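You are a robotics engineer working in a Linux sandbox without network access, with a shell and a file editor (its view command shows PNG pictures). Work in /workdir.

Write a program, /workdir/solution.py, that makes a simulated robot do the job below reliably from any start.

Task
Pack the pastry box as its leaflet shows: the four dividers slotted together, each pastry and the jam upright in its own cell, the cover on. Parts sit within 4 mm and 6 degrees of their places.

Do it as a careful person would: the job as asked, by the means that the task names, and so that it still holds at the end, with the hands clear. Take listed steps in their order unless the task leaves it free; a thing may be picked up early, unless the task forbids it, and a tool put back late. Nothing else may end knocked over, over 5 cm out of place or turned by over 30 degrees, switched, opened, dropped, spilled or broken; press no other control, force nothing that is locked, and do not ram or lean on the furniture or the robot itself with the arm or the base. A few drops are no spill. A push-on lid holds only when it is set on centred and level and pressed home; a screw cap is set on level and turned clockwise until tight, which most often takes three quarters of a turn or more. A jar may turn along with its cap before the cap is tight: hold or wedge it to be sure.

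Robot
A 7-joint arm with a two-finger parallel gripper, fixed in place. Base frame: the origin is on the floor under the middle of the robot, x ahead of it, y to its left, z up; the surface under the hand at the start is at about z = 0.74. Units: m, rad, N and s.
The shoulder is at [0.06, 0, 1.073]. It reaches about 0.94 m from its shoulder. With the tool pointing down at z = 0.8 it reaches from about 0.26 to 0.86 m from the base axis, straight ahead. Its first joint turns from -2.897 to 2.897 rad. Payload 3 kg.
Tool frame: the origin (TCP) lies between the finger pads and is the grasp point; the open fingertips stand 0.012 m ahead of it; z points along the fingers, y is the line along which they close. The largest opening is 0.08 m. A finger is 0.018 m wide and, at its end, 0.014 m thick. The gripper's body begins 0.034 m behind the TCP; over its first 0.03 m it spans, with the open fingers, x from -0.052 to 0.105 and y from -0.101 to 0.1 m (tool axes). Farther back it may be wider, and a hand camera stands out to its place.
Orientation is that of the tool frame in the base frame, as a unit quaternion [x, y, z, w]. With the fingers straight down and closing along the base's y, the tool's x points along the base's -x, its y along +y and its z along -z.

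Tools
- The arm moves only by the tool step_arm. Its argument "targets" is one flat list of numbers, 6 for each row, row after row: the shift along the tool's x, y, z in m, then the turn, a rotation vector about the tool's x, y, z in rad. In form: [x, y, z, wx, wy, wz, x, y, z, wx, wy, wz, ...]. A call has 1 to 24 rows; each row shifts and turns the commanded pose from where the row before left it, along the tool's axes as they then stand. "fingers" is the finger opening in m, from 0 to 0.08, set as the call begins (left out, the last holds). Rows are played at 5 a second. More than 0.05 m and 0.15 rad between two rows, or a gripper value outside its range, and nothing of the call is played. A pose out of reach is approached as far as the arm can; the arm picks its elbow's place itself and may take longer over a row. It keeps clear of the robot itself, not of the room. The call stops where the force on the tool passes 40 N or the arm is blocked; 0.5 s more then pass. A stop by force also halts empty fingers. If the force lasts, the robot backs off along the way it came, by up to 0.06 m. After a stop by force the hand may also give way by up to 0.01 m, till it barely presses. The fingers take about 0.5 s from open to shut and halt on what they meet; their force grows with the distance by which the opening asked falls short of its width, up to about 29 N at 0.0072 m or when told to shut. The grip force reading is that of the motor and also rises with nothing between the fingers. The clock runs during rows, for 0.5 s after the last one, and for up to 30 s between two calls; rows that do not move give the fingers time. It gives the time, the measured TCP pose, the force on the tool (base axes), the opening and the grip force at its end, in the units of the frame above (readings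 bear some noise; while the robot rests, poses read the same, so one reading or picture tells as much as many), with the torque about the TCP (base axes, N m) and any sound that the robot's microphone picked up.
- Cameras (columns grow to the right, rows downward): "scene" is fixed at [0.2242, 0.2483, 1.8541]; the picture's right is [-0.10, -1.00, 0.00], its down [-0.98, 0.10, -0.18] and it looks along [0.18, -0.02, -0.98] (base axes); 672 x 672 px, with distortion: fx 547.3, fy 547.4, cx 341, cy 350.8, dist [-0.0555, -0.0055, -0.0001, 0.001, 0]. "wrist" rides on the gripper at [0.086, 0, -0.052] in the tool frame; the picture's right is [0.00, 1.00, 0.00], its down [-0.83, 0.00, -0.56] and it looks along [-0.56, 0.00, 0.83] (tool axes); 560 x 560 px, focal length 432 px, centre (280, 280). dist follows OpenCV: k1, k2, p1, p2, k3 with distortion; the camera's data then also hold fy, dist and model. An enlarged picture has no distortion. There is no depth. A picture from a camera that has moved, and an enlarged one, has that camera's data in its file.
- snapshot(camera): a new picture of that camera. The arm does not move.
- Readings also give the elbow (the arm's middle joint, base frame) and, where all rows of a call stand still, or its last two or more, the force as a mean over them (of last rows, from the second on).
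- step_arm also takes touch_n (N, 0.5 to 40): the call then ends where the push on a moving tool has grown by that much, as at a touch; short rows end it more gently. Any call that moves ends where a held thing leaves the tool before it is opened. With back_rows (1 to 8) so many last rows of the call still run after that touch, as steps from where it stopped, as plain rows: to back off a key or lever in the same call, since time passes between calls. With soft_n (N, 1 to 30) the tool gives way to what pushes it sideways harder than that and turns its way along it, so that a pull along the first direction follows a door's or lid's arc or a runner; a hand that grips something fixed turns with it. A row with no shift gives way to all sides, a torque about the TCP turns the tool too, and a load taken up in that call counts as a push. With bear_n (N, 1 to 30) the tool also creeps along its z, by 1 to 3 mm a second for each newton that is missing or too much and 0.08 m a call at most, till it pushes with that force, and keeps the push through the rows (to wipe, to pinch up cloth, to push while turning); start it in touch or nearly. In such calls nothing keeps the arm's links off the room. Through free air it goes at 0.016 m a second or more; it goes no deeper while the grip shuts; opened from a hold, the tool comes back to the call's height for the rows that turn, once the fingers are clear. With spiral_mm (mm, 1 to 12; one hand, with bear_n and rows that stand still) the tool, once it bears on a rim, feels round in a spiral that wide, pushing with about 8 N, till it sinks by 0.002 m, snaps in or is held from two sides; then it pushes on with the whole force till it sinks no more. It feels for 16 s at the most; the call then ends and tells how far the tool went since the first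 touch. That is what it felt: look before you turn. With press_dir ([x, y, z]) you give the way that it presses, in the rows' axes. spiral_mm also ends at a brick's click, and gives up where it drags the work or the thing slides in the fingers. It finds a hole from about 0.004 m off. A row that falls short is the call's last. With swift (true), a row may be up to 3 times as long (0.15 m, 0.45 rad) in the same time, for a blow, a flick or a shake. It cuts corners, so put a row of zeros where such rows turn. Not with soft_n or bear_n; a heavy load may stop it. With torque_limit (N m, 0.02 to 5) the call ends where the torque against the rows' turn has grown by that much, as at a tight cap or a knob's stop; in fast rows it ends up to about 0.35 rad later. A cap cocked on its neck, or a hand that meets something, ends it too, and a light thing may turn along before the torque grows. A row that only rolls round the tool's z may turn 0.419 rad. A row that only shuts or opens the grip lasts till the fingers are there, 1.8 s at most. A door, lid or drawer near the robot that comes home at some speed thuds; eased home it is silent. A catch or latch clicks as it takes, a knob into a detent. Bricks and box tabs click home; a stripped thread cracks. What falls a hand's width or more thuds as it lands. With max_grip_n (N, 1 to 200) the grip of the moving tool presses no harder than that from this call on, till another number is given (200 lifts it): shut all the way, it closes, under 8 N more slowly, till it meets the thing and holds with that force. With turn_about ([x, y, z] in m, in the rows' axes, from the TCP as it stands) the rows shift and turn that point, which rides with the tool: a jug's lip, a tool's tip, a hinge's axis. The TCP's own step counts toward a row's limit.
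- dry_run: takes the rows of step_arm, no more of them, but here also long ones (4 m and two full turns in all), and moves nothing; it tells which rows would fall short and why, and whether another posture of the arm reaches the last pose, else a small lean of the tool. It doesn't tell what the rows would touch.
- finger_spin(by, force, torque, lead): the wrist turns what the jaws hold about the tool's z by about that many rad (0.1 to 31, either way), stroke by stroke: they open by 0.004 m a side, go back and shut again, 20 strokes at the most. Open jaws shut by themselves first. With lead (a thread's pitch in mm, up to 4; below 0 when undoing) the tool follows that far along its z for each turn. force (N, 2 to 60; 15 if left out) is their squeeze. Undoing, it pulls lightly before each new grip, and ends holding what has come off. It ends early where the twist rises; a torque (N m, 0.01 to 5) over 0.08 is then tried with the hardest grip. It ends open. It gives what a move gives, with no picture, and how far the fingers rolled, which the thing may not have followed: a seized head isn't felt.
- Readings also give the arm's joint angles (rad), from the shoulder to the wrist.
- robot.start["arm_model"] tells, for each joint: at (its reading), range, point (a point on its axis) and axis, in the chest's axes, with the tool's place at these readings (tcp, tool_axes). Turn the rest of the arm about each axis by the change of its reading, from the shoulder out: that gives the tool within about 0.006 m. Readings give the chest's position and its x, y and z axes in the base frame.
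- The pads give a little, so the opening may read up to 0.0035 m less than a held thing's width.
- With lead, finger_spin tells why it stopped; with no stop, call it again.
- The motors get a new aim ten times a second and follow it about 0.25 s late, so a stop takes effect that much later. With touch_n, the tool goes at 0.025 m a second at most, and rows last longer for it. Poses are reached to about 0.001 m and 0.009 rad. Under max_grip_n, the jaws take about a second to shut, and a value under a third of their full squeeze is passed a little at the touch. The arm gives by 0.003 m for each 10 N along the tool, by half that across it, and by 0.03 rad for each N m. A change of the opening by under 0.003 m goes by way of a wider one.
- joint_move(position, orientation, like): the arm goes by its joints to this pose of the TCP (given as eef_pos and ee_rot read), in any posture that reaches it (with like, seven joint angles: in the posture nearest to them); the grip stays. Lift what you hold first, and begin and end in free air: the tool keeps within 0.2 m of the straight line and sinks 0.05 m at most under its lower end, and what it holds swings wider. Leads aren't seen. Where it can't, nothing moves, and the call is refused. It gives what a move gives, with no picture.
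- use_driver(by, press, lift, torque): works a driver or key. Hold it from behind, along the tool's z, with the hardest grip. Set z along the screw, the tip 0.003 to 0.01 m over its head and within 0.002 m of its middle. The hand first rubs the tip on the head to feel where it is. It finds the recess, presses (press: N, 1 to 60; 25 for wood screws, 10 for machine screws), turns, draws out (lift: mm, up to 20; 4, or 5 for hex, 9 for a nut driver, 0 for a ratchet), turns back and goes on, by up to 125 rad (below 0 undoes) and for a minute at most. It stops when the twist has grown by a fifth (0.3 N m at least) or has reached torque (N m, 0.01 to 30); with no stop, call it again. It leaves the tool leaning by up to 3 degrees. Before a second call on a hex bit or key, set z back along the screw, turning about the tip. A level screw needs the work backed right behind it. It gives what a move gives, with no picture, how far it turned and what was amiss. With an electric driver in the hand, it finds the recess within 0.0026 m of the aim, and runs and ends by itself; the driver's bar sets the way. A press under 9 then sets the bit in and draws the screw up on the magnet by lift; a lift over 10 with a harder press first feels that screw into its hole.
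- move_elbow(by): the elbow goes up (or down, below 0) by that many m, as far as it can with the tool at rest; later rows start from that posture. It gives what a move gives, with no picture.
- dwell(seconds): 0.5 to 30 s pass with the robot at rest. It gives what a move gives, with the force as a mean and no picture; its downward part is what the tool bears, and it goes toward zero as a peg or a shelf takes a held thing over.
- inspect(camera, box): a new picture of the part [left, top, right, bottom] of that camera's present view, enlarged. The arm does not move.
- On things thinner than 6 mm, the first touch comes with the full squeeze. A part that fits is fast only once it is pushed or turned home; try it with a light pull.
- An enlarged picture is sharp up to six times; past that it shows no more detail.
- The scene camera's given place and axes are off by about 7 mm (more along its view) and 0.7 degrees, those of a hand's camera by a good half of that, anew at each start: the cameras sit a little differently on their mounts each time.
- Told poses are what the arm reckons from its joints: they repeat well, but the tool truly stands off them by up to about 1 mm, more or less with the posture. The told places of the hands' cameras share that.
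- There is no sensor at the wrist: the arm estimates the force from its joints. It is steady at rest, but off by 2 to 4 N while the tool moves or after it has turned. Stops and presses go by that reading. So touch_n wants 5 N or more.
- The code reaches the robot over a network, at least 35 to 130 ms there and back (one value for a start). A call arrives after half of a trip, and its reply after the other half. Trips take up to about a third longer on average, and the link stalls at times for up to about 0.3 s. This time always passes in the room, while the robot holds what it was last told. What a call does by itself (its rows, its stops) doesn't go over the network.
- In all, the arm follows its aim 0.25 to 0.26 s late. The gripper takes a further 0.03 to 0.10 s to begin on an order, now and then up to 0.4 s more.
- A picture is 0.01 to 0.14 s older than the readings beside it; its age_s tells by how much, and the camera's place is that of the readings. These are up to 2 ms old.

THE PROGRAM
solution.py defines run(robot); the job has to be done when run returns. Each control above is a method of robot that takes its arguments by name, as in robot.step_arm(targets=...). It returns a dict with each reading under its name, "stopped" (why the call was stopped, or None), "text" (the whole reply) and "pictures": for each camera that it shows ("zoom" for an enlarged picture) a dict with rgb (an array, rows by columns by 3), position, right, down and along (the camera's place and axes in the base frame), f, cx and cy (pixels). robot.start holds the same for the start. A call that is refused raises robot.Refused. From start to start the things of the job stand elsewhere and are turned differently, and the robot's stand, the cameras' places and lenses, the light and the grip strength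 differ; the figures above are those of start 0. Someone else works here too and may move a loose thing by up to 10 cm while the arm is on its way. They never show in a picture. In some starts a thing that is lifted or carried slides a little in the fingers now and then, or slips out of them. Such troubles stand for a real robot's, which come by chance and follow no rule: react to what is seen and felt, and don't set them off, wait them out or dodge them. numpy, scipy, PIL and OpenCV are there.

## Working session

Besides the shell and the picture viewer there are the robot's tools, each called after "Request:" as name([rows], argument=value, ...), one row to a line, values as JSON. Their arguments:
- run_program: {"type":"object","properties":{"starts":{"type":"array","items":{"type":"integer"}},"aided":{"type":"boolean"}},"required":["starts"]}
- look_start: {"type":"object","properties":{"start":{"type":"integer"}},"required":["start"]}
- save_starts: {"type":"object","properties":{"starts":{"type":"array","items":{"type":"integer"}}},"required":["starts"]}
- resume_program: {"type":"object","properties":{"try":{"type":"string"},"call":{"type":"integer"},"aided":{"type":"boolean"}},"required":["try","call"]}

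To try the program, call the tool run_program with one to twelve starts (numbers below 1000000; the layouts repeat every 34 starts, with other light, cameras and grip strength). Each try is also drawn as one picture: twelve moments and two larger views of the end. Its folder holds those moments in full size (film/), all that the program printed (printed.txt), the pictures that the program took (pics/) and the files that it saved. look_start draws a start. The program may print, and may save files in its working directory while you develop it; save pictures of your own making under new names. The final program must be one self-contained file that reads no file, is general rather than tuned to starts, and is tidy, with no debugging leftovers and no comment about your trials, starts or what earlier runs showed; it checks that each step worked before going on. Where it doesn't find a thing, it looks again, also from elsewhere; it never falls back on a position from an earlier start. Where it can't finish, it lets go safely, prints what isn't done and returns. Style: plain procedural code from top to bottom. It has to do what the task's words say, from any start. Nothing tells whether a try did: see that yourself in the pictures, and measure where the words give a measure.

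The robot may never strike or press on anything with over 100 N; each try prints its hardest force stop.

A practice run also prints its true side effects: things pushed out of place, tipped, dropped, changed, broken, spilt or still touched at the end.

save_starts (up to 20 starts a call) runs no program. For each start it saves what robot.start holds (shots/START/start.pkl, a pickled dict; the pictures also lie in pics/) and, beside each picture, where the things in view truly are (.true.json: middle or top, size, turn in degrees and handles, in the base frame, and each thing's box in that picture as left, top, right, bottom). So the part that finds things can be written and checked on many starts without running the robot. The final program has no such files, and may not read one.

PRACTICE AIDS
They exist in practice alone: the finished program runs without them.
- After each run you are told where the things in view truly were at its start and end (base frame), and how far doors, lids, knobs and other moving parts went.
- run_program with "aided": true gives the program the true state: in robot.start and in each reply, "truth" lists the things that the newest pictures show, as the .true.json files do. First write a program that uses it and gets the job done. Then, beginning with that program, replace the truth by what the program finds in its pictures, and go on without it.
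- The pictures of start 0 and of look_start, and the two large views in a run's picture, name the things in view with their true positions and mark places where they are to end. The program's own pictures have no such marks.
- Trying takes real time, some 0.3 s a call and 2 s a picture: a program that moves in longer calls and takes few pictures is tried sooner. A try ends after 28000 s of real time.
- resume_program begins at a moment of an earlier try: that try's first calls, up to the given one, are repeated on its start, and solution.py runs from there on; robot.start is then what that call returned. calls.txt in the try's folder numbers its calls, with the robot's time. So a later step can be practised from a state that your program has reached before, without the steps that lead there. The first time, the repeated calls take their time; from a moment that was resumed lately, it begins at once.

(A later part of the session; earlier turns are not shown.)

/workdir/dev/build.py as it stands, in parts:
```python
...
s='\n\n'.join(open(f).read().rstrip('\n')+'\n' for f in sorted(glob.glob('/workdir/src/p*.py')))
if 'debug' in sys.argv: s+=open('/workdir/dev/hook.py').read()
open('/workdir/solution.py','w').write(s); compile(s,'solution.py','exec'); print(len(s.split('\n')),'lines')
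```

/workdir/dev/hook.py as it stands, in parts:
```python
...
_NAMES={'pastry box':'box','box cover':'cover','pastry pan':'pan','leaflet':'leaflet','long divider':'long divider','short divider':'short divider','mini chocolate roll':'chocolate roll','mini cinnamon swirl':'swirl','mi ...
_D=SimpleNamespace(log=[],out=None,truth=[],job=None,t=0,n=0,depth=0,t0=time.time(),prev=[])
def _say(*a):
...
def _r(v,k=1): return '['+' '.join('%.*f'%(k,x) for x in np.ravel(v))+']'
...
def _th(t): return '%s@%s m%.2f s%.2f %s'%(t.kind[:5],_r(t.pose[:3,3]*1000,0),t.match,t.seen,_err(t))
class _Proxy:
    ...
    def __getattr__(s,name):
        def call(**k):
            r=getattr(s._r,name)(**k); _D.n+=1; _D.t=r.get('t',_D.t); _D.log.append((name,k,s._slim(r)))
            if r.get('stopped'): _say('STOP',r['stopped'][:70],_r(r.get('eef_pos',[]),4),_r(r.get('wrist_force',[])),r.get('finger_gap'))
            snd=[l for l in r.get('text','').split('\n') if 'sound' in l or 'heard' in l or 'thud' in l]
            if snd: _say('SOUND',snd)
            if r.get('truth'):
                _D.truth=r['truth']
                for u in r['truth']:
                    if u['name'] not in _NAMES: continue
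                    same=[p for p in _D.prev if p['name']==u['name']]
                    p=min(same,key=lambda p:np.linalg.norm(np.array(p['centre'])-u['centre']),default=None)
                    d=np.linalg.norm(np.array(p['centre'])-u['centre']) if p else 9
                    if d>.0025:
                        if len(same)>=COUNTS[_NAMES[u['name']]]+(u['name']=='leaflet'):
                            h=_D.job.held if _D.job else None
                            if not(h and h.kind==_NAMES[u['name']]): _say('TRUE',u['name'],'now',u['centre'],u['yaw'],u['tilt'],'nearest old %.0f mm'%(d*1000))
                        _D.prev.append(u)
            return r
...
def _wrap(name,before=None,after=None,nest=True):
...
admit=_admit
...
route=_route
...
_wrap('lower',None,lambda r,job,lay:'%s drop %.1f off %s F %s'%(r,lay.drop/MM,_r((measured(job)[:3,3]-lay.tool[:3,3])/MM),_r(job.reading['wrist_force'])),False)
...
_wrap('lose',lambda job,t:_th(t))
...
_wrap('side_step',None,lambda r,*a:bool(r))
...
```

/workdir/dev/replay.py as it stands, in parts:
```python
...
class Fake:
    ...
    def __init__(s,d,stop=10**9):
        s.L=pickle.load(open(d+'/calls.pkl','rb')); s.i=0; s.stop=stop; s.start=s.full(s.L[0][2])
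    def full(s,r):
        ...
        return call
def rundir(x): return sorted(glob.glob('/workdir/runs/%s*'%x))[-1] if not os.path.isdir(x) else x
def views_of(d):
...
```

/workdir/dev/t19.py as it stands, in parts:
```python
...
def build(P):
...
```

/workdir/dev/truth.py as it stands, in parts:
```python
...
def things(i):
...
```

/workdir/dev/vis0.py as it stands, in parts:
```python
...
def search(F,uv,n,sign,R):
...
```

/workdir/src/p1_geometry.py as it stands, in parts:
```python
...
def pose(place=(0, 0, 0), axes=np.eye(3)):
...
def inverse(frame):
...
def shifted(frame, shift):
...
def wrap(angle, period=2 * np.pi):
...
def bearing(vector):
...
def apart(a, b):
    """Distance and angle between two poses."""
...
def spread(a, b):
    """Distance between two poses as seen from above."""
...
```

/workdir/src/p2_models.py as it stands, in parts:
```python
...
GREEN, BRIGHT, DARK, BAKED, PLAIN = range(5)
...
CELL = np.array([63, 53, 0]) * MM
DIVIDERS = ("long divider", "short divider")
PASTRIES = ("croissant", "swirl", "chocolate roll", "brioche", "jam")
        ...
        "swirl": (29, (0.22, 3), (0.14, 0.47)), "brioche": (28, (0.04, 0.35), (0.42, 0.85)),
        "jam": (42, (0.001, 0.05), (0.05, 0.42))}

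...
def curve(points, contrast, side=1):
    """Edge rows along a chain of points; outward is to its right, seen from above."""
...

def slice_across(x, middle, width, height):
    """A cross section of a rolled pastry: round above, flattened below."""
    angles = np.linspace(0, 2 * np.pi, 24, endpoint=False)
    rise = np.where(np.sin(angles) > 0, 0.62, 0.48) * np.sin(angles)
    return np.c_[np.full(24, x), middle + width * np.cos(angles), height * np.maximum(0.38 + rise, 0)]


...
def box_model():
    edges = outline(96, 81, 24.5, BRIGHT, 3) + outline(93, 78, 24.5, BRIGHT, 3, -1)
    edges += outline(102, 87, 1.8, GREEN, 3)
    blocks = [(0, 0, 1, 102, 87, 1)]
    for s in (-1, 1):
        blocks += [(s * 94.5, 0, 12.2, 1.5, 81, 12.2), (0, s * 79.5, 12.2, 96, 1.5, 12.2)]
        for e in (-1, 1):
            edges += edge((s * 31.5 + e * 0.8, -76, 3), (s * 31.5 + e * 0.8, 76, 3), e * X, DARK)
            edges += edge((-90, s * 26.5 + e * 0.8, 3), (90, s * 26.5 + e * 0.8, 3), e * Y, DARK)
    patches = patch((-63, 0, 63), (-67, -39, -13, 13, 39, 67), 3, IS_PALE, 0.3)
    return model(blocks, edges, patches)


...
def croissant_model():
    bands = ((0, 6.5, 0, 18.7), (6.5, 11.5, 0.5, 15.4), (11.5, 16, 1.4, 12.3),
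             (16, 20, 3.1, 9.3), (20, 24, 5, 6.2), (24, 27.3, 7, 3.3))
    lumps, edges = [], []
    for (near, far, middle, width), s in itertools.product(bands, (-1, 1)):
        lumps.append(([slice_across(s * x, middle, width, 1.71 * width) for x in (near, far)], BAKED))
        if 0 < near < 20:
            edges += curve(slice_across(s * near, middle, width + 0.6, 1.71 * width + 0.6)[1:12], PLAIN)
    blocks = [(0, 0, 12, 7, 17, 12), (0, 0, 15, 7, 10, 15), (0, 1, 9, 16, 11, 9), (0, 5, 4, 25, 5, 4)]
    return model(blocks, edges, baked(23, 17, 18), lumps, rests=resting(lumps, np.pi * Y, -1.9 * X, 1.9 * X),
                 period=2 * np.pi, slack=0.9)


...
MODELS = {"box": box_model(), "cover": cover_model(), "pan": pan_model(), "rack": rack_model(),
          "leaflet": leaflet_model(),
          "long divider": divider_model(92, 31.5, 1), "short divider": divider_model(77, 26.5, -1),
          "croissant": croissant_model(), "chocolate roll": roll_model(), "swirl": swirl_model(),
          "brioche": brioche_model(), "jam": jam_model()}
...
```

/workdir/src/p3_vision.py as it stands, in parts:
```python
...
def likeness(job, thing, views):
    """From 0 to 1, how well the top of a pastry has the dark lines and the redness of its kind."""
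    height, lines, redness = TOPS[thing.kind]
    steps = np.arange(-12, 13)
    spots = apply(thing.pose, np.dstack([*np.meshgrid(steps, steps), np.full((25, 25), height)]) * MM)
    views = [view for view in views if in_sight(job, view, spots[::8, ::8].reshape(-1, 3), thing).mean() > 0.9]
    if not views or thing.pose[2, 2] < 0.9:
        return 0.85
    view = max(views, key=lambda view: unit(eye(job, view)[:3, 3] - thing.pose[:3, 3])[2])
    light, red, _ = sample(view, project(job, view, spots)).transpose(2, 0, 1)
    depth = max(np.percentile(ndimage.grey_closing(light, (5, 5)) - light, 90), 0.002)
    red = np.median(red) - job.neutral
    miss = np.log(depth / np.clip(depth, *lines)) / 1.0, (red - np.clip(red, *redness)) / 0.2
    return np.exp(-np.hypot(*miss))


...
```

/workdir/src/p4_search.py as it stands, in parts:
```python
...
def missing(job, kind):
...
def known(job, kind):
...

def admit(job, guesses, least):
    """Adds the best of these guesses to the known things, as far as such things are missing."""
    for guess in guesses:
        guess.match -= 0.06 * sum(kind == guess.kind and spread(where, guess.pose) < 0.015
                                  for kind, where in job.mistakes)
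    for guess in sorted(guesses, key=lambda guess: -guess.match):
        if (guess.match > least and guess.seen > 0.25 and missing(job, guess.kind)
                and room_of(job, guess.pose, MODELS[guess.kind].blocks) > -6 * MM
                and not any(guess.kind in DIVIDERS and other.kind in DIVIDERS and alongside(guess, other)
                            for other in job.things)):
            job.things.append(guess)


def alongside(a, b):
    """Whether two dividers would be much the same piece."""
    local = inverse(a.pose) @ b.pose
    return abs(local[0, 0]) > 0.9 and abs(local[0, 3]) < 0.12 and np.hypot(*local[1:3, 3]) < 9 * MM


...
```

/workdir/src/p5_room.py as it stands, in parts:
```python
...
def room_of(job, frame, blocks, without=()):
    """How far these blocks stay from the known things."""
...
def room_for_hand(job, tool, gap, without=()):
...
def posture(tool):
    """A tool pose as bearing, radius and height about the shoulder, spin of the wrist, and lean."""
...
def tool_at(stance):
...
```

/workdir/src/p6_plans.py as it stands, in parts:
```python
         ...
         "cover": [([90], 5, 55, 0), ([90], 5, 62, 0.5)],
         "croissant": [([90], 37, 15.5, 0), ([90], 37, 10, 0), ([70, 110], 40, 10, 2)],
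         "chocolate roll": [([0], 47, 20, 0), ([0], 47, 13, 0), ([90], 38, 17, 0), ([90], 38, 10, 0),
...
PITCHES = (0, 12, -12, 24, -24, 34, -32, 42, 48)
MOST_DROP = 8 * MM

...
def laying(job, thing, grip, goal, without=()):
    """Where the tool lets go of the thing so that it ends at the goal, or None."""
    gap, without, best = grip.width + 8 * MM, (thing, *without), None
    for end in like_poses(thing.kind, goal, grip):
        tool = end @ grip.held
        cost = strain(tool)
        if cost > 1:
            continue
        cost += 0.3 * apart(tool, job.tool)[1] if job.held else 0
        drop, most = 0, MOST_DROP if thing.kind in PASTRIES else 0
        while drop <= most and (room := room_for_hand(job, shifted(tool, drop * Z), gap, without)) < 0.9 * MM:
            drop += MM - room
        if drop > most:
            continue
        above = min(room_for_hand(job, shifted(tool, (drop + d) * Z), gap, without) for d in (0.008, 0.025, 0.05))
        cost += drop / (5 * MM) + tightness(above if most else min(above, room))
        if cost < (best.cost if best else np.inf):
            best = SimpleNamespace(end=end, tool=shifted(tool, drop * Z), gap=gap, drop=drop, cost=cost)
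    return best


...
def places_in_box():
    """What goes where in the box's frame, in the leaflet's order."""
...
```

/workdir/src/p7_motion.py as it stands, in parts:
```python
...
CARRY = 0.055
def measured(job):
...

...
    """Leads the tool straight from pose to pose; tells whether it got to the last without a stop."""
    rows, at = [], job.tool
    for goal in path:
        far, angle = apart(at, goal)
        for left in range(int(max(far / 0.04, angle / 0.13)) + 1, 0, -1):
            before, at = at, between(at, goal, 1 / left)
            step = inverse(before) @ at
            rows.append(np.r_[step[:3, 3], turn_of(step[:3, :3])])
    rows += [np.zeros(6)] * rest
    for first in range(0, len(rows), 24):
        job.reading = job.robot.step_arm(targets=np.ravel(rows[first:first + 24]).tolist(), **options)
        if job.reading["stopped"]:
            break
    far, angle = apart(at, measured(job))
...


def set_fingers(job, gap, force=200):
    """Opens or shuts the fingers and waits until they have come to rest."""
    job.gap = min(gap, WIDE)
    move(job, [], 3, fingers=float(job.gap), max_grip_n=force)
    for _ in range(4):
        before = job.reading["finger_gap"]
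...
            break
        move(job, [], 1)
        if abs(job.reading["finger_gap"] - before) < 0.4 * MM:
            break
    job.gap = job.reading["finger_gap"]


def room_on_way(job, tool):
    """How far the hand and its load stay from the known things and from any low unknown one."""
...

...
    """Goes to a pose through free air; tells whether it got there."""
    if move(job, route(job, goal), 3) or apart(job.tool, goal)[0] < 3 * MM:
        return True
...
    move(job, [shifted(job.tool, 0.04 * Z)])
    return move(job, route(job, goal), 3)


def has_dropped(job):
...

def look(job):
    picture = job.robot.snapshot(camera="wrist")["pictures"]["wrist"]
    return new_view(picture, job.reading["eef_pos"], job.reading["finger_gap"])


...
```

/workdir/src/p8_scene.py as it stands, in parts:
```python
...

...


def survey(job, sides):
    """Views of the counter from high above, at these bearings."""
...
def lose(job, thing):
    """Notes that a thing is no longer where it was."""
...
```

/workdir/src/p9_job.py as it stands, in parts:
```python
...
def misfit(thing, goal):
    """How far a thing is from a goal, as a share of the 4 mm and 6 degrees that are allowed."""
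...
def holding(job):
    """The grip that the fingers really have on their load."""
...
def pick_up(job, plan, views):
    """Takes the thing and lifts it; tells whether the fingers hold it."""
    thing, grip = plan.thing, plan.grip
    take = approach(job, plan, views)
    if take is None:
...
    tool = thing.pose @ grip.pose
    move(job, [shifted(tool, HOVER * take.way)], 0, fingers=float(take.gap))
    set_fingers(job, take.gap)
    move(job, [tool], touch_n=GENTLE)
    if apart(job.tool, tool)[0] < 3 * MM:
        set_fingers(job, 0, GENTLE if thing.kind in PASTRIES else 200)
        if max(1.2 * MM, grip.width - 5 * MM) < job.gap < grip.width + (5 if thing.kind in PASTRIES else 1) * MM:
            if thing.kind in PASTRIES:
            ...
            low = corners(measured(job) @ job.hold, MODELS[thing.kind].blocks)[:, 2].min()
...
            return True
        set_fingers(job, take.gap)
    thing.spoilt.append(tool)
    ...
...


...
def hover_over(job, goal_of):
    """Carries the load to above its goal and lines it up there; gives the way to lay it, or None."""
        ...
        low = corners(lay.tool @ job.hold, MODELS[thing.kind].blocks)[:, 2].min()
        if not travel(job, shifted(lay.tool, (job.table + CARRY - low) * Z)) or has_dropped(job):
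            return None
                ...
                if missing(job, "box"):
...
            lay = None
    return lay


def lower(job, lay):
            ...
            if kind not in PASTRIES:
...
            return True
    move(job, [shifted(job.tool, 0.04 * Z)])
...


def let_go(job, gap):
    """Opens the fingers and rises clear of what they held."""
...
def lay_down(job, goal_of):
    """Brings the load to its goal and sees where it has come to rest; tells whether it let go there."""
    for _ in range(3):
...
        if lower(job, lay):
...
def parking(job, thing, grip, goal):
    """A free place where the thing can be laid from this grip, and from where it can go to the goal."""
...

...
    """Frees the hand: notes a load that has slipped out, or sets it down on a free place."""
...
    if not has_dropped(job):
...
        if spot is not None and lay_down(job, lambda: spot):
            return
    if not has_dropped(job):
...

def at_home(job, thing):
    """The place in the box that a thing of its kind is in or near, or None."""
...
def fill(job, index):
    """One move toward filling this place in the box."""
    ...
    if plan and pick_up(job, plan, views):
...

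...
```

```bash
cd /workdir
cat > dev/ed.py <<'E'
def sub(path,*pairs):
    p='/workdir/'+path; s=open(p).read()
    for a,b in zip(pairs[::2],pairs[1::2]):
        assert s.count(a)==1,(path,s.count(a),a[:80])
        s=s.replace(a,b)
    open(p,'w').write(s)
def between(path,a,b,new):
    p='/workdir/'+path; s=open(p).read(); i=s.index(a); j=s.index(b,i+1) if b else len(s)
    open(p,'w').write(s[:i]+new+s[j:])
E
python - <<'E'
exec(open('dev/ed.py').read())
sub('src/p2_models.py',
'''def slice_across(x, middle, width, height):''','''def slice_across(x, middle, width, height, slant=0):''',
'''    return np.c_[np.full(24, x), middle + width * np.cos(angles), height * np.maximum(0.38 + rise, 0)]''',
'''    across = width * np.cos(angles)
    return np.c_[x + slant * across, middle + across, height * np.maximum(0.38 + rise, 0)]''',
'''"jam": (42, (0.001, 0.05), (0.05, 0.42))}''','''"jam": (42, (0.001, 0.05), (-0.12, 0.42))}''',
'''(s * 94.5, 0, 12.2, 1.5, 81, 12.2), (0, s * 79.5, 12.2, 96, 1.5, 12.2)''','''(s * 94.5, 0, 12.35, 1.5, 81, 12.35), (0, s * 79.5, 12.35, 96, 1.5, 12.35)''')
between('src/p2_models.py','    bands = ((0, 6.5','    blocks = [(0, 0, 12, 7','''    bands = ((6.1, 0.07, 0, 18.7, 31.2, 1), (11.3, 0.08, 0.5, 15.1, 26.5, 1.08), (16.5, 0.14, 1.6, 11.7, 20, 1.11),
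             (20, 0.16, 3, 8.2, 16.3, 1.18), (23.5, 0.05, 4.8, 5.3, 10.8, 1.25), (27, 0, 7.3, 1.6, 5.3, 2.4))
    lumps, edges, near, lean = [], [], 0, 0
    for far, slant, middle, width, height, taper in bands:
        outer = slice_across(far, middle, width, height, slant)
        inner = slice_across(near, middle - 0.3 * (taper - 1) * width, taper * width, taper * height, lean)
        for s in (-1, 1):
            lumps.append(([inner * (s, 1, 1), outer * (s, 1, 1)], BAKED))
            edges += curve(outer[1:12] * (s, 1, 1), PLAIN) if far < 21 else []
        near, lean = far, slant
''')
sub('src/p2_models.py','period=2 * np.pi, slack=0.9)','period=2 * np.pi, slack=0.75)')
sub('src/p3_vision.py','''    light, red, _ = sample''','''    light, red, yellow = sample''',
'''    miss = np.log(depth / np.clip(depth, *lines)) / 1.0, (red - np.clip(red, *redness)) / 0.2
    return np.exp(-np.hypot(*miss))''','''    pale = max(0, 0.3 - np.median(yellow) + view.usual[2])
    return np.exp(-np.linalg.norm([np.log(depth / np.clip(depth, *lines)), (red - np.clip(red, *redness)) / 0.2, pale / 0.4]))''')
between('src/p4_search.py','def admit(','def alongside','''def admit(job, guesses, least):
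    """Adds the best of these guesses to the known things, as far as such things are missing."""
    for guess in guesses:
        guess.match -= 0.06 * sum(kind == guess.kind and spread(where, guess.pose) < 0.015
                                  for kind, where in job.mistakes)
        holder = known(job, "pan") if guess.kind in PASTRIES else None
        if holder or known(job, "box"):
            guess.match -= 2 * max(0, spread((holder or known(job, "box")).pose, guess.pose) - 0.46)
    for guess in sorted(guesses, key=lambda guess: -guess.match):
        overlap = -room_of(job, guess.pose, MODELS[guess.kind].blocks)
        if (guess.match > least and guess.seen > (0.25 if guess.kind in LARGE else 0.45) and missing(job, guess.kind)
                and overlap < (2.5 if guess.kind in DIVIDERS else 6) * MM
                and not any(guess.kind in DIVIDERS and other.kind in DIVIDERS and alongside(guess, other)
                            for other in job.things)):
            job.things.append(guess)


''')
sub('src/p8_scene.py','''LARGE = ("leaflet", "box", "cover", "pan", "rack")


''','')
sub('src/p2_models.py','DIVIDERS = (','LARGE = ("leaflet", "box", "cover", "pan", "rack")\nDIVIDERS = (')
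sub('src/p6_plans.py','MOST_DROP = 8 * MM','MOST_DROP = 10 * MM',
'''        while drop <= most and (room := room_for_hand(job, shifted(tool, drop * Z), gap, without)) < 0.9 * MM:
            drop += MM - room
''','''        least = 1.9 * MM if most else 0.9 * MM
        while drop <= most and (room := room_for_hand(job, shifted(tool, drop * Z), gap, without)) < least:
            drop += 1.1 * least - room
''','''[([90], 37, 15.5, 0)''','''[([90], 37, 16, 0)''')
sub('src/p7_motion.py','''    arrived = not job.reading["stopped"]
    job.tool = between(at, measured(job), 0.5 if arrived and far < 3 * MM and angle < 0.03 else 1)
    if job.held:
        job.held.pose = measured(job) @ job.hold
    return arrived
''','''    arrived = not job.reading["stopped"] and far < 3 * MM and angle < 0.03
    job.tool = between(at, measured(job), 0.5 if arrived else 1)
    if job.held:
        job.held.pose = measured(job) @ job.hold
        if job.reading["stopped"] and job.reading["finger_force"] < 2:
            job.reading = job.robot.step_arm(targets=[0.0] * 36)
        if job.reading["finger_gap"] < 0.45 * job.gap:
            lose(job, job.held)
            job.held = None
    return arrived
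''','def move(job, path, rest=2, **options):','def move(job, path, rest=3, **options):')
between('src/p7_motion.py','def travel(','def look(','''def mend_posture(job):
    """Brings the elbow back above the arm where it has wandered to the side."""
    if abs(job.reading["joint angles"][2]) > 0.45:
        side, _, _, spin = posture(job.tool)[:4]
        try:
            if room_on_way(job, job.tool) > 0.07:
                job.robot.joint_move(position=job.reading["eef_pos"], orientation=job.reading["ee_rot"],
                                     like=[float(side), 0, 0, 2.2, 0, 0.8, float(-spin)])
            else:
                job.robot.move_elbow(by=0.3)
        except job.robot.Refused:
            pass
        move(job, [])


def travel(job, goal):
    """Goes to a pose through free air; tells whether it got there, with its load if it had one."""
    load = job.held
    for _ in range(2):
        arrived = move(job, route(job, goal))
        if job.held is not load:
            return False
        if not arrived and apart(job.tool, goal)[0] > 3 * MM:
            side, radius, height, spin = posture(job.tool)[:4]
            move(job, route(job, tool_at(np.r_[side, np.clip(radius, 0.45, 0.6), max(height, job.table + 0.2), spin, 0, 0, 0])))
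        mend_posture(job)
        if apart(job.tool, goal)[0] < 3 * MM and apart(job.tool, goal)[1] < 0.05:
            return job.held is load
    return False


''')
sub('src/p7_motion.py','''        if abs(before - job.gap) < MM:''','''        if abs(before - job.gap) < MM or job.held:''')
sub('src/p9_job.py',
'''            move(job, [shifted(job.tool, (job.table + CARRY - low) * Z)])
            return True
''','''            move(job, [shifted(job.tool, (job.table + CARRY - low) * Z)], 1)
            return job.held is not None
''',
'''CARRY - low) * Z)) or has_dropped(job):''','''CARRY - low) * Z)):''',
'''                    raise RuntimeError("the box was lost from sight")
            lay = None
''','''                    raise RuntimeError("the box was lost from sight")
            lay = None
        if job.held is None:
            return None
''',
'''        if has_dropped(job):
            return False
        if job.tool''','''        if job.held is None:
            return False
        if job.tool''',
'''                move(job, [shifted(job.tool, (tool[2, 3] - job.tool[2, 3]) * Z)])
            return True
''','''                move(job, [shifted(job.tool, (tool[2, 3] - job.tool[2, 3]) * Z)], 1)
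            return job.held is not None
''',
'''        lay = hover_over(job, goal_of)
        if lay is None or has_dropped(job):
''','''        lay = job.held and hover_over(job, goal_of)
        if not lay:
''',
'''        if not lay_down(job, goal if plan.spot is None else lambda: plan.spot):
''','''        if not lay_down(job, goal if plan.spot is None else lambda: plan.spot) and job.held:
''')
between('src/p9_job.py','def put_away(','def at_home','''def put_away(job):
    """Sets the load down on a free place."""
    thing = job.held
    spot = parking(job, thing, holding(job), None)
    if (spot is None or not lay_down(job, lambda: spot)) and job.held:
        raise RuntimeError(f"no place was found to set the {thing.kind} down")


''')
sub('dev/hook.py',"_wrap('put_away',lambda job:'dropped' if has_dropped(job) else 'held')","_wrap('put_away',lambda job:'held')",
"            snd=","            if 'out of reach' in r.get('text','') and name!='move_elbow': _say('OUT',[l[:150] for l in r['text'].split('\\n') if 'out of reach' in l],r['joint angles'])\n            snd=",
"if not(h and h.kind==_NAMES[u['name']]): _say","if not(h and h.kind==_NAMES[u['name']]) and (d>.0045 and _D.fresh!=_NAMES[u['name']] or u['name']=='pastry box'): _say",
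"prev=[])","prev=[],fresh=None)",
"_wrap('lose'","_f=let_go\ndef let_go(job,gap):\n    _D.fresh=job.held.kind; return _f(job,gap)\n_f2=fill\ndef fill(job,i):\n    _D.fresh=None; return _f2(job,i)\n_wrap('lose'",
"_wrap('check_laid',None,lambda r,job,t:'%s misfit %.2f'%(_th(t),min(misfit(t,known(job,'box').pose@p) for k,p in places_in_box() if k==t.kind)))",
"""def _mis(job,t):
    b=known(job,'box')
    if not b: return ''
    p=min((p for k,p in places_in_box() if k==t.kind),key=lambda p:misfit(t,b.pose@p)); l=inverse(b.pose@p)@t.pose
    return 'misfit %.2f off %s %.1f'%(misfit(t,b.pose@p),_r(l[:3,3]/MM),np.degrees(wrap(bearing(l[:3,0]),MODELS[t.kind].period or 1e-9)))
_wrap('check_laid',None,lambda r,job,t:'%s %s'%(_th(t),_mis(job,t)))""")
E
cat > dev/sum.py <<'E'
import sys,glob,re,pickle,numpy as np
exec(open('/workdir/dev/lab.py').read())
W=int(os.environ.get('W',125)); N=int(os.environ.get('N',14))
def final(d):
    try: L=pickle.load(open(d+'/calls.pkl','rb'))
    except Exception: return ''
    return ''
for d in sorted(sum([glob.glob('/workdir/runs/%s*'%a) for a in sys.argv[1:]],[])):
    if not os.path.exists(d+'/debug.txt'): continue
    T=open(d+'/debug.txt').read().split('\n'); out=[]; fills=0
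    for l in T:
        s=re.sub(r'\s+',' ',l).strip(); b=s.split(' ',2)[-1]
        if b.startswith('fill'): fills+=1; continue
        e=re.search(r'err\[(\S+) (\S+) (\S+)\]',b); big=e and max(abs(float(x)) for x in e.groups())>3
        m=re.search(r'misfit (\S+)',b)
        if (b.startswith(('TRUE','OUT','SOUND','TIGHT','lose','put_away','Trace','File','= side_step False')) or 'Error' in l or (b.startswith('STOP') and 'changed by as much' not in b) or 'CHANGED' in b or 'PARK' in b
            or b.startswith(('= pick_up False','= lower False')) or (b.startswith('found') and big and not b.startswith(('found leaf','found pan'))) or (m and .7<float(m.group(1))<5) or (b.startswith('= check_laid') and big)
            or (b.startswith('= get_bearings') and "['long divider', 'short divider']" not in b) or (b.startswith('= find_missing') and not b.startswith('= find_missing []'))):
            line=s.split(' ')[0]+' '+b[:W]
            if not out or out[-1].split(' ',1)[1]!=line.split(' ',1)[1]: out.append(line)
    print('==',os.path.basename(d),'fills',fills,T[-2][-16:],open(d+'/printed.txt').read().strip()[:60].replace('\n',' '))
    for l in out[:N]: print('  ',l)
    if len(out)>N: print('   ... %d more'%(len(out)-N))
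E
python dev/build.py debug
```

```text
1733 lines
```

Request:
run_program(starts=[0,1,5,6,9,10,13,16], aided=true)

```text
start 0: the program ran to its end; ended at 108 s after 67 calls; force stops 0; side effects: none; picture: runs/015_start0/film.png
truly, at the start (base frame, m): pastry box middle [0.475, 0.412, 0.752], turned -45.0 degrees; long divider middle [0.289, 0.581, 0.752], turned -45.0 degrees; short divider middle [0.336, 0.619, 0.752], turned -45.0 degrees; long divider middle [0.315, 0.598, 0.752], turned -45.0 degrees; short divider middle [0.357, 0.64, 0.752], turned -45.0 degrees; mini chocolate roll middle [0.48, 0.045, 0.755], turned 37.0 degrees; mini cinnamon swirl middle [0.385, 0.275, 0.755], turned 16.0 degrees; mini croissant middle [0.34, 0.211, 0.756], turned -3.0 degrees; mini brioche middle [0.834, 0.157, 0.759], turned 75.0 degrees; mini jam pot middle [0.677, -0.013, 0.761], turned -83.0 degrees; mini brioche middle [0.595, 0.1, 0.761], turned 8.0 degrees; mini croissant middle [0.594, 0.218, 0.757], turned -6.0 degrees; mini cinnamon swirl middle [0.54, -0.026, 0.755], turned -25.0 degrees; mini chocolate roll middle [0.776, 0.207, 0.755], turned -155.0 degrees; box cover middle [0.15, 0.5, 0.779], turned 154.0 degrees; pastry pan middle [0.617, 0.14, 0.753], turned -45.0 degrees
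truly, at the end (base frame, m): pastry box middle [0.475, 0.412, 0.752], turned -45.0 degrees; long divider middle [0.289, 0.581, 0.752], turned -45.0 degrees; short divider middle [0.336, 0.619, 0.752], turned -45.0 degrees; long divider middle [0.315, 0.598, 0.752], turned -45.0 degrees; short divider middle [0.357, 0.64, 0.752], turned -45.0 degrees; mini chocolate roll middle [0.48, 0.045, 0.755], turned 37.0 degrees; mini cinnamon swirl middle [0.385, 0.275, 0.755], turned 16.0 degrees; mini croissant middle [0.34, 0.211, 0.756], turned -3.0 degrees; mini brioche middle [0.834, 0.157, 0.759], turned 75.0 degrees; mini jam pot middle [0.677, -0.013, 0.761], turned -83.0 degrees; mini brioche middle [0.595, 0.1, 0.761], turned 8.0 degrees; mini croissant middle [0.594, 0.218, 0.757], turned -6.0 degrees; mini cinnamon swirl middle [0.54, -0.026, 0.755], turned -25.0 degrees; mini chocolate roll middle [0.776, 0.207, 0.755], turned -155.0 degrees; box cover middle [0.15, 0.5, 0.779], turned 154.0 degrees
Stopped: the box was not found. Not done: long divider, long divider, short divider, short divider, croissant, swirl, chocolate roll, brioche, jam, brioche, chocolate roll, swirl, croissant, cover

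start 1: the program ran to its end; ended at 639 s after 358 calls; force stops 0; side effects: none; picture: runs/015_start1/film.png
truly, at the start (base frame, m): pastry box middle [0.435, 0.373, 0.752], turned -10.0 degrees; long divider middle [0.293, 0.576, 0.752], turned -45.0 degrees; short divider middle [0.336, 0.619, 0.752], turned -45.0 degrees; long divider middle [0.315, 0.598, 0.752], turned -45.0 degrees; short divider middle [0.357, 0.64, 0.752], turned -45.0 degrees; mini chocolate roll middle [0.284, 0.276, 0.755], turned 64.0 degrees; mini cinnamon swirl middle [0.827, 0.233, 0.755], turned -48.0 degrees; mini croissant middle [0.397, 0.14, 0.756], turned 51.0 degrees; mini brioche middle [0.709, 0.107, 0.761], turned -59.0 degrees; mini jam pot middle [0.663, 0.192, 0.762], turned 159.0 degrees; mini brioche middle [0.527, -0.016, 0.759], turned 131.0 degrees; mini croissant middle [0.559, 0.193, 0.757], turned -1.0 degrees; mini cinnamon swirl middle [0.675, -0.004, 0.755], turned -175.0 degrees; mini chocolate roll middle [0.578, -0.052, 0.755], turned -124.0 degrees; box cover middle [0.16, 0.505, 0.78], turned 85.0 degrees; pastry pan middle [0.617, 0.14, 0.753], turned -45.0 degrees
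truly, at the end (base frame, m): pastry box middle [0.436, 0.375, 0.752], turned -10.0 degrees; box cover middle [0.435, 0.375, 0.782], turned -10.0 degrees; leaflet middle [0.644, 0.581, 0.873], turned -40.0 degrees; pastry pan middle [0.617, 0.14, 0.753], turned -45.0 degrees
The box is packed.

start 5: the program ran to its end; ended at 752 s after 416 calls; force stops 0; side effects: none; picture: runs/015_start5/film.png
truly, at the start (base frame, m): pastry box middle [0.297, 0.45, 0.752], turned 71.0 degrees; long divider middle [0.223, 0.718, 0.752], turned -45.0 degrees; short divider middle [0.265, 0.76, 0.752], turned -45.0 degrees; long divider middle [0.244, 0.739, 0.752], turned -45.0 degrees; short divider middle [0.286, 0.781, 0.752], turned -45.0 degrees; mini chocolate roll middle [0.659, 0.18, 0.755], turned -139.0 degrees; mini cinnamon swirl middle [0.554, 0.27, 0.756], turned 158.0 degrees; mini croissant middle [0.388, 0.606, 0.756], turned -17.0 degrees; mini brioche middle [0.345, 0.255, 0.759], turned -136.0 degrees; mini jam pot middle [0.501, 0.231, 0.762], turned -51.0 degrees; mini brioche middle [0.763, 0.352, 0.759], turned 178.0 degrees; mini cinnamon swirl middle [0.71, 0.406, 0.755], turned 174.0 degrees; mini chocolate roll middle [0.478, 0.543, 0.755], turned -19.0 degrees; box cover middle [0.088, 0.636, 0.779], turned -27.0 degrees; pastry pan middle [0.546, 0.281, 0.753], turned -45.0 degrees; leaflet middle [0.58, 0.703, 0.873], turned -41.0 degrees
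truly, at the end (base frame, m): pastry box middle [0.296, 0.451, 0.752], turned 71.0 degrees; box cover middle [0.296, 0.452, 0.782], turned 71.0 degrees; pastry pan middle [0.546, 0.281, 0.753], turned -45.0 degrees; leaflet middle [0.58, 0.703, 0.873], turned -41.0 degrees
The box is packed.

start 6: the program ran to its end; ended at 671 s after 359 calls; force stops 0; side effects: none; picture: runs/015_start6/film.png
truly, at the start (base frame, m): pastry box middle [0.391, 0.476, 0.752], turned 29.0 degrees; long divider middle [0.262, 0.678, 0.752], turned -45.0 degrees; short divider middle [0.301, 0.725, 0.752], turned -45.0 degrees; long divider middle [0.279, 0.704, 0.752], turned -45.0 degrees; short divider middle [0.322, 0.746, 0.752], turned -45.0 degrees; mini chocolate roll middle [0.477, 0.243, 0.757], turned -38.0 degrees; mini cinnamon swirl middle [0.554, 0.305, 0.756], turned 53.0 degrees; mini croissant middle [0.64, 0.292, 0.757], turned -12.0 degrees; mini brioche middle [0.355, 0.252, 0.759], turned 159.0 degrees; mini jam pot middle [0.725, 0.189, 0.761], turned -47.0 degrees; mini brioche middle [0.548, 0.051, 0.759], turned -109.0 degrees; mini croissant middle [0.437, 0.161, 0.756], turned 73.0 degrees; mini cinnamon swirl middle [0.699, 0.393, 0.755], turned -84.0 degrees; mini chocolate roll middle [0.603, 0.176, 0.757], turned -36.0 degrees; box cover middle [0.121, 0.594, 0.779], turned -148.0 degrees; pastry pan middle [0.581, 0.246, 0.753], turned -45.0 degrees
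truly, at the end (base frame, m): pastry box middle [0.39, 0.477, 0.752], turned 29.0 degrees; box cover middle [0.391, 0.478, 0.782], turned 29.0 degrees; leaflet middle [0.575, 0.719, 0.873], turned -55.0 degrees; pastry pan middle [0.581, 0.246, 0.753], turned -45.0 degrees
The box is packed.

start 9: the program ran to its end; ended at 777 s after 419 calls; force stops 0; side effects: none; picture: runs/015_start9/film.png
truly, at the start (base frame, m): pastry box middle [0.428, 0.357, 0.752], turned -42.0 degrees; long divider middle [0.293, 0.576, 0.752], turned -45.0 degrees; short divider middle [0.336, 0.619, 0.752], turned -45.0 degrees; long divider middle [0.315, 0.598, 0.752], turned -45.0 degrees; short divider middle [0.357, 0.64, 0.752], turned -45.0 degrees; mini chocolate roll middle [0.56, -0.046, 0.755], turned -146.0 degrees; mini cinnamon swirl middle [0.347, 0.228, 0.755], turned 177.0 degrees; mini croissant middle [0.702, 0.011, 0.756], turned -143.0 degrees; mini brioche middle [0.626, 0.352, 0.759], turned 21.0 degrees; mini jam pot middle [0.623, 0.252, 0.762], turned 91.0 degrees; mini brioche middle [0.395, 0.171, 0.759], turned -77.0 degrees; mini croissant middle [0.76, 0.271, 0.756], turned 6.0 degrees; mini cinnamon swirl middle [0.617, 0.14, 0.756], turned 5.0 degrees; mini chocolate roll middle [0.541, 0.101, 0.757], turned -159.0 degrees; box cover middle [0.21, 0.47, 0.779], turned 31.0 degrees
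truly, at the end (base frame, m): pastry box middle [0.429, 0.358, 0.752], turned -42.0 degrees; box cover middle [0.428, 0.358, 0.782], turned -42.0 degrees; leaflet middle [0.593, 0.593, 0.873], turned -48.0 degrees; pastry pan middle [0.617, 0.14, 0.753], turned -45.0 degrees
The box is packed.

start 10: the program ran to its end; ended at 119 s after 81 calls; force stops 0; side effects: none; picture: runs/015_start10/film.png
truly, at the start (base frame, m): pastry box middle [0.322, 0.485, 0.752], turned 58.0 degrees; long divider middle [0.152, 0.718, 0.752], turned -45.0 degrees; short divider middle [0.194, 0.76, 0.752], turned -45.0 degrees; long divider middle [0.318, 0.725, 0.75], turned -43.0 degrees; short divider middle [0.216, 0.781, 0.752], turned -45.0 degrees; mini chocolate roll middle [0.535, 0.143, 0.755], turned 52.0 degrees; mini cinnamon swirl middle [0.449, 0.306, 0.756], turned -103.0 degrees; mini croissant middle [0.593, 0.28, 0.757], turned 86.0 degrees; mini brioche middle [0.165, 0.418, 0.759], turned 125.0 degrees; mini jam pot middle [0.209, 0.322, 0.761], turned -79.0 degrees; mini brioche middle [0.374, 0.146, 0.759], turned -11.0 degrees; mini croissant middle [0.39, 0.252, 0.757], turned 161.0 degrees; mini cinnamon swirl middle [0.724, 0.397, 0.755], turned 75.0 degrees; mini chocolate roll middle [0.677, 0.457, 0.755], turned 170.0 degrees; box cover middle [0.062, 0.576, 0.779], turned -165.0 degrees
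truly, at the end (base frame, m): pastry box middle [0.322, 0.485, 0.752], turned 58.0 degrees; long divider middle [0.152, 0.718, 0.752], turned -45.0 degrees; short divider middle [0.194, 0.76, 0.752], turned -45.0 degrees; long divider middle [0.318, 0.725, 0.75], turned -43.0 degrees; short divider middle [0.216, 0.781, 0.752], turned -45.0 degrees; mini chocolate roll middle [0.535, 0.143, 0.755], turned 52.0 degrees; mini cinnamon swirl middle [0.449, 0.306, 0.756], turned -103.0 degrees; mini croissant middle [0.593, 0.28, 0.757], turned 86.0 degrees; mini brioche middle [0.165, 0.418, 0.759], turned 125.0 degrees; mini jam pot middle [0.209, 0.322, 0.761], turned -79.0 degrees; mini brioche middle [0.374, 0.146, 0.759], turned -11.0 degrees; mini croissant middle [0.39, 0.252, 0.757], turned 161.0 degrees; mini cinnamon swirl middle [0.724, 0.397, 0.755], turned 75.0 degrees; mini chocolate roll middle [0.677, 0.457, 0.755], turned 170.0 degrees; box cover middle [0.062, 0.576, 0.779], turned -165.0 degrees
Stopped: the box was not found. Not done: long divider, long divider, short divider, short divider, croissant, swirl, chocolate roll, brioche, jam, brioche, chocolate roll, swirl, croissant, cover

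start 13: the program ran to its end; ended at 690 s after 381 calls; force stops 0; side effects: none; picture: runs/015_start13/film.png
truly, at the start (base frame, m): pastry box middle [0.52, 0.364, 0.752], turned -33.0 degrees; long divider middle [0.335, 0.576, 0.75], turned -46.0 degrees; short divider middle [0.407, 0.619, 0.752], turned -45.0 degrees; long divider middle [0.37, 0.613, 0.752], turned -45.0 degrees; short divider middle [0.428, 0.64, 0.752], turned -45.0 degrees; mini chocolate roll middle [0.646, 0.086, 0.757], turned -54.0 degrees; mini cinnamon swirl middle [0.323, 0.323, 0.755], turned 105.0 degrees; mini croissant middle [0.866, 0.251, 0.756], turned 133.0 degrees; mini brioche middle [0.519, 0.075, 0.759], turned 177.0 degrees; mini jam pot middle [0.788, 0.161, 0.762], turned -155.0 degrees; mini brioche middle [0.672, 0.155, 0.761], turned -51.0 degrees; mini croissant middle [0.458, 0.204, 0.756], turned -34.0 degrees; mini cinnamon swirl middle [0.914, 0.183, 0.755], turned 43.0 degrees; mini chocolate roll middle [0.726, 0.244, 0.757], turned 148.0 degrees; box cover middle [0.236, 0.499, 0.779], turned -59.0 degrees; feed shelf middle [0.1, 0.638, 0.75], turned 45.0 degrees
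truly, at the end (base frame, m): pastry box middle [0.522, 0.366, 0.752], turned -32.0 degrees; box cover middle [0.523, 0.367, 0.782], turned -32.0 degrees; leaflet middle [0.719, 0.561, 0.873], turned -47.0 degrees; pastry pan middle [0.687, 0.14, 0.753], turned -45.0 degrees
The box is packed.

start 16: the program ran to its end; ended at 120 s after 85 calls; force stops 0; side effects: none; picture: runs/015_start16/film.png
truly, at the start (base frame, m): pastry box middle [0.502, 0.401, 0.752], turned -47.0 degrees; long divider middle [0.329, 0.612, 0.752], turned -45.0 degrees; short divider middle [0.371, 0.654, 0.752], turned -45.0 degrees; long divider middle [0.35, 0.633, 0.752], turned -45.0 degrees; short divider middle [0.392, 0.675, 0.752], turned -45.0 degrees; mini chocolate roll middle [0.579, 0.218, 0.757], turned 10.0 degrees; mini cinnamon swirl middle [0.285, 0.395, 0.755], turned -132.0 degrees; mini croissant middle [0.795, 0.356, 0.756], turned 96.0 degrees; mini brioche middle [0.481, 0.106, 0.759], turned -31.0 degrees; mini jam pot middle [0.564, 0.016, 0.761], turned 95.0 degrees; mini brioche middle [0.429, 0.252, 0.759], turned -177.0 degrees; mini croissant middle [0.752, 0.168, 0.757], turned 141.0 degrees; mini cinnamon swirl middle [0.679, 0.092, 0.756], turned 132.0 degrees; mini chocolate roll middle [0.643, 0.288, 0.757], turned 31.0 degrees; box cover middle [0.209, 0.549, 0.779], turned -129.0 degrees; feed shelf middle [0.065, 0.673, 0.75], turned 45.0 degrees
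truly, at the end (base frame, m): pastry box middle [0.502, 0.401, 0.752], turned -47.0 degrees; long divider middle [0.329, 0.612, 0.752], turned -45.0 degrees; short divider middle [0.371, 0.654, 0.752], turned -45.0 degrees; long divider middle [0.35, 0.633, 0.752], turned -45.0 degrees; short divider middle [0.392, 0.675, 0.752], turned -45.0 degrees; mini chocolate roll middle [0.579, 0.218, 0.757], turned 10.0 degrees; mini cinnamon swirl middle [0.285, 0.395, 0.755], turned -132.0 degrees; mini croissant middle [0.795, 0.356, 0.756], turned 96.0 degrees; mini brioche middle [0.481, 0.106, 0.759], turned -31.0 degrees; mini jam pot middle [0.564, 0.016, 0.761], turned 95.0 degrees; mini brioche middle [0.429, 0.252, 0.759], turned -177.0 degrees; mini croissant middle [0.752, 0.168, 0.757], turned 141.0 degrees; mini cinnamon swirl middle [0.679, 0.092, 0.756], turned 132.0 degrees; mini chocolate roll middle [0.643, 0.288, 0.757], turned 31.0 degrees; box cover middle [0.209, 0.549, 0.779], turned -129.0 degrees
Stopped: the box was not found. Not done: long divider, long divider, short divider, short divider, croissant, swirl, chocolate roll, brioche, jam, brioche, chocolate roll, swirl, croissant, cover
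```

```bash
cd /workdir; python dev/sum.py 015
```

```text
== 015_start0 fills 0 08 END real 127s Stopped: the box was not found. Not done: long divider, long
   15 found cover@[151 496 740] m0.61 s0.83 err[1 -4 0] 0deg
   38 found cover@[151 496 740] m0.64 s0.83 err[1 -4 0] 0deg
   60 OUT ["out of reach, approached as far as the arm can: row 2 (row 2: the arm would meet the robot's body; short by 0.019 m and
   61 OUT ["out of reach, approached as far as the arm can: row 2 (row 2: the arm would meet the robot's body; short by 0.0 m and 0
   63 OUT ["out of reach, approached as far as the arm can: row 1 (row 1: the arm would meet the robot's body; short by 0.029 m and
   64 OUT ["out of reach, approached as far as the arm can: row 1 (row 1: the arm would meet the robot's body; short by 0.0 m and 0
   65 found cover@[151 495 740] m0.64 s0.83 err[1 -5 0] 0deg
== 015_start1 fills 15 39 END real 613s The box is packed.
   15 found box@[434 378 740] m0.69 s1.00 err[-1 5 0] -180deg
   15 found cover@[156 508 740] m0.72 s1.00 err[-4 3 -1] 0deg
   159 hold swirl@[444 428 794] m0.76 s0.85 err[-1 1 -0] gap 40.3 CHANGED 1.2 4.9
   221 hold jam@[435 376 795] m0.85 s0.71 err[-1 1 -1] gap 38.7 CHANGED 0.5 2.1
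   240 STOP stopped in row 8: the held thing left the tool; the commanded pose is [0.6313 0.2415 0.8346] [2.0 2.8 0.5] 0.0
   240 lose brioc@[632 241 795] m0.67 s0.73 err[-42 67 53]
== 015_start10 fills 0 19 END real 146s Stopped: the box was not found. Not done: long divider, long
   17 found cover@[69 579 740] m0.66 s1.00 err[7 3 0] 180deg
   33 OUT ["out of reach, approached as far as the arm can: row 3 (row 3: the arm would meet the robot's body; short by 0.008 m and
   34 OUT ["out of reach, approached as far as the arm can: row 1 (row 1: the arm would meet the robot's body; short by 0.0 m and 0
   36 OUT ["out of reach, approached as far as the arm can: row 1 (row 1: the arm would meet the robot's body; short by 0.032 m and
   37 OUT ["out of reach, approached as far as the arm can: row 1 (row 1: the arm would meet the robot's body; short by 0.0 m and 0
   38 found cover@[69 579 740] m0.67 s1.00 err[7 3 0] 180deg
   40 OUT ["out of reach, approached as far as the arm can: row 1 (row 1: the arm would meet the robot's body; short by 0.031 m and
   41 OUT ["out of reach, approached as far as the arm can: row 1 (row 1: the arm would meet the robot's body; short by 0.0 m and 0
   43 OUT ["out of reach, approached as far as the arm can: row 1 (row 1: the arm would meet the robot's body; short by 0.031 m and
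   44 OUT ["out of reach, approached as far as the arm can: row 1 (row 1: the arm would meet the robot's body; short by 0.0 m and 0
   46 OUT ["out of reach, approached as far as the arm can: row 1 (row 1: the arm would meet the robot's body; short by 0.032 m and
   47 OUT ["out of reach, approached as far as the arm can: row 1 (row 1: the arm would meet the robot's body; short by 0.0 m and 0
   49 OUT ["out of reach, approached as far as the arm can: row 1 (row 1: the arm would meet the robot's body; short by 0.032 m and
   50 OUT ["out of reach, approached as far as the arm can: row 1 (row 1: the arm would meet the robot's body; short by 0.0 m and 0
   ... 1 more
== 015_start13 fills 16 90 END real 651s The box is packed.
   126 TRUE pastry box now [0.522, 0.366, 0.752] -32.0 0 nearest old 3 mm
   167 hold swirl@[551 412 794] m0.86 s0.83 err[1 -0 -1] gap 40.3 CHANGED 2.2 1.3
   227 hold jam@[522 366 794] m0.86 s0.70 err[0 0 -0] gap 38.3 CHANGED 0.9 2.0
   276 pick_up swirl@[914 182 740] m0.73 s1.00 err[0 -1 0] u0 tip21 across90 lean34 spin2.9 r0.87 cost2.8 gap57 PARK[0.719 0.168]
   308 hold swirl@[492 319 795] m0.78 s0.80 err[-0 -1 0] gap 40.3 CHANGED 2.3 8.2
   319 pick_up crois@[866 251 740] m0.83 s0.89 err[0 -0 0] -1deg u0 tip16 across90 lean18 spin2.0 r0.84 cost2.4 gap53 PARK[0.719 0.1
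== 015_start16 fills 0 20 END real 143s Stopped: the box was not found. Not done: long divider, long
   19 found cover@[207 545 740] m0.69 s1.00 err[-2 -4 0] 180deg
   37 OUT ["out of reach, approached as far as the arm can: row 8 (row 8: the arm would meet the robot's body; short by 0.018 m and
   38 OUT ["out of reach, approached as far as the arm can: row 2 (row 2: the arm would meet the robot's body; short by 0.0 m and 0
   40 OUT ["out of reach, approached as far as the arm can: row 1 (row 1: the arm would meet the robot's body; short by 0.024 m and
   41 OUT ["out of reach, approached as far as the arm can: row 1 (row 1: the arm would meet the robot's body; short by 0.0 m and 0
   42 found cover@[207 545 740] m0.68 s1.00 err[-2 -4 0] 180deg
   44 OUT ["out of reach, approached as far as the arm can: row 1 (row 1: the arm would meet the robot's body; short by 0.033 m and
   45 OUT ["out of reach, approached as far as the arm can: row 1 (row 1: the arm would meet the robot's body; short by 0.0 m and 0
   47 OUT ["out of reach, approached as far as the arm can: row 1 (row 1: the arm would meet the robot's body; short by 0.033 m and
   48 OUT ["out of reach, approached as far as the arm can: row 1 (row 1: the arm would meet the robot's body; short by 0.0 m and 0
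   50 OUT ["out of reach, approached as far as the arm can: row 1 (row 1: the arm would meet the robot's body; short by 0.024 m and
   51 OUT ["out of reach, approached as far as the arm can: row 1 (row 1: the arm would meet the robot's body; short by 0.0 m and 0
   53 OUT ["out of reach, approached as far as the arm can: row 1 (row 1: the arm would meet the robot's body; short by 0.024 m and
   54 OUT ["out of reach, approached as far as the arm can: row 1 (row 1: the arm would meet the robot's body; short by 0.0 m and 0
   ... 1 more
== 015_start5 fills 17 52 END real 681s The box is packed.
   15 found box@[293 451 740] m0.61 s1.00 err[-4 1 0] -0deg
   15 found cover@[85 632 740] m0.61 s1.00 err[-3 -4 0] -180deg
   166 hold swirl@[242 468 792] m0.85 s0.81 err[-2 -0 -2] tilt4 gap 40.0 CHANGED 4.0 5.5
   170 hold swirl@[243 468 793] m0.84 s0.84 err[-3 0 -3] tilt3 gap 40.0 CHANGED 1.6 4.0
   274 STOP stopped in row 11: the held thing left the tool; the commanded pose is [0.4397 0.3445 0.8264] [2.0 0.0 1.3] 0.0288
   275 lose choco@[441 343 794] m0.78 s0.59 err[-109 59 53] 7deg
   295 STOP stopped in row 9: the held thing left the tool; the commanded pose is [0.3599 0.3693 0.8256] [3.7 -2.6 -0.3] 0.035
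   296 lose choco@[361 368 793] m0.84 s0.74 err[-9 18 52] -0deg tilt6
   319 hold choco@[323 374 795] m0.85 s0.74 err[0 -1 -1] 0deg tilt6 gap 46.6 CHANGED 2.1 0.5
   361 STOP stopped in row 11: the held thing left the tool; the commanded pose is [0.4299 0.3792 0.8228] [-3.2 0.6 0.2] 0.0174
   362 lose crois@[430 379 794] m0.75 s0.83 err[-38 128 53] -3deg
== 015_start6 fills 15 71 END real 628s The box is packed.
   34 found brioc@[548 51 740] m0.88 s1.00 err[193 -201 1]
   163 hold swirl@[364 523 793] m0.86 s0.80 err[1 -0 -2] gap 39.9 CHANGED 2.8 3.3
   182 STOP stopped in row 3: the held thing left the tool; the commanded pose is [0.6048 0.1757 0.8232] [0.7 -0.7 -2.2] 0.0224
   183 lose choco@[605 176 794] m0.77 s0.89 err[9 6 53] -4deg
   183 = pick_up False gap 0.0 (13s)
== 015_start9 fills 18 77 END real 719s The box is packed.
   133 TRUE mini croissant now [0.838, 0.287, 0.756] 2.0 0 nearest old 80 mm
   134 lose crois@[760 271 740] m0.10 s1.00 err[-78 -16 0] 5deg
   134 = pick_up False gap 79.9
   199 STOP stopped in row 3: the held thing left the tool; the commanded pose is [0.5617 -0.0470 0.8000] [-0.5 -0.1 -0.8] 0.0235
   200 lose choco@[562 -47 771] m0.79 s0.89 err[2 -0 31] 1deg
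   200 = pick_up False gap 0.0 (13s)
   241 hold brioc@[382 400 795] m0.71 s0.72 err[-0 -0 1] gap 17.7 CHANGED 0.6 5.4
   262 hold jam@[429 359 794] m0.83 s0.63 err[-0 -1 0] gap 38.8 CHANGED 0.4 2.0
   327 hold swirl@[391 316 796] m0.81 s0.83 err[-0 -1 1] gap 40.5 CHANGED 2.7 8.4
   339 pick_up crois@[702 11 740] m0.83 s0.99 err[0 -0 0] 0deg u0 tip16 across90 lean21 spin0.6 r0.64 cost2.5 gap48 PARK[0.639 0.115
   369 hold crois@[443 273 798] m0.67 s0.83 err[3 -2 4] 0deg tilt4 gap 35.4 CHANGED 5.3 0.3
   369 put_away held
   371 hold crois@[595 164 792] m0.74 s0.81 err[1 0 1] 0deg tilt4 gap 35.4 CHANGED 3.8 6.2
```

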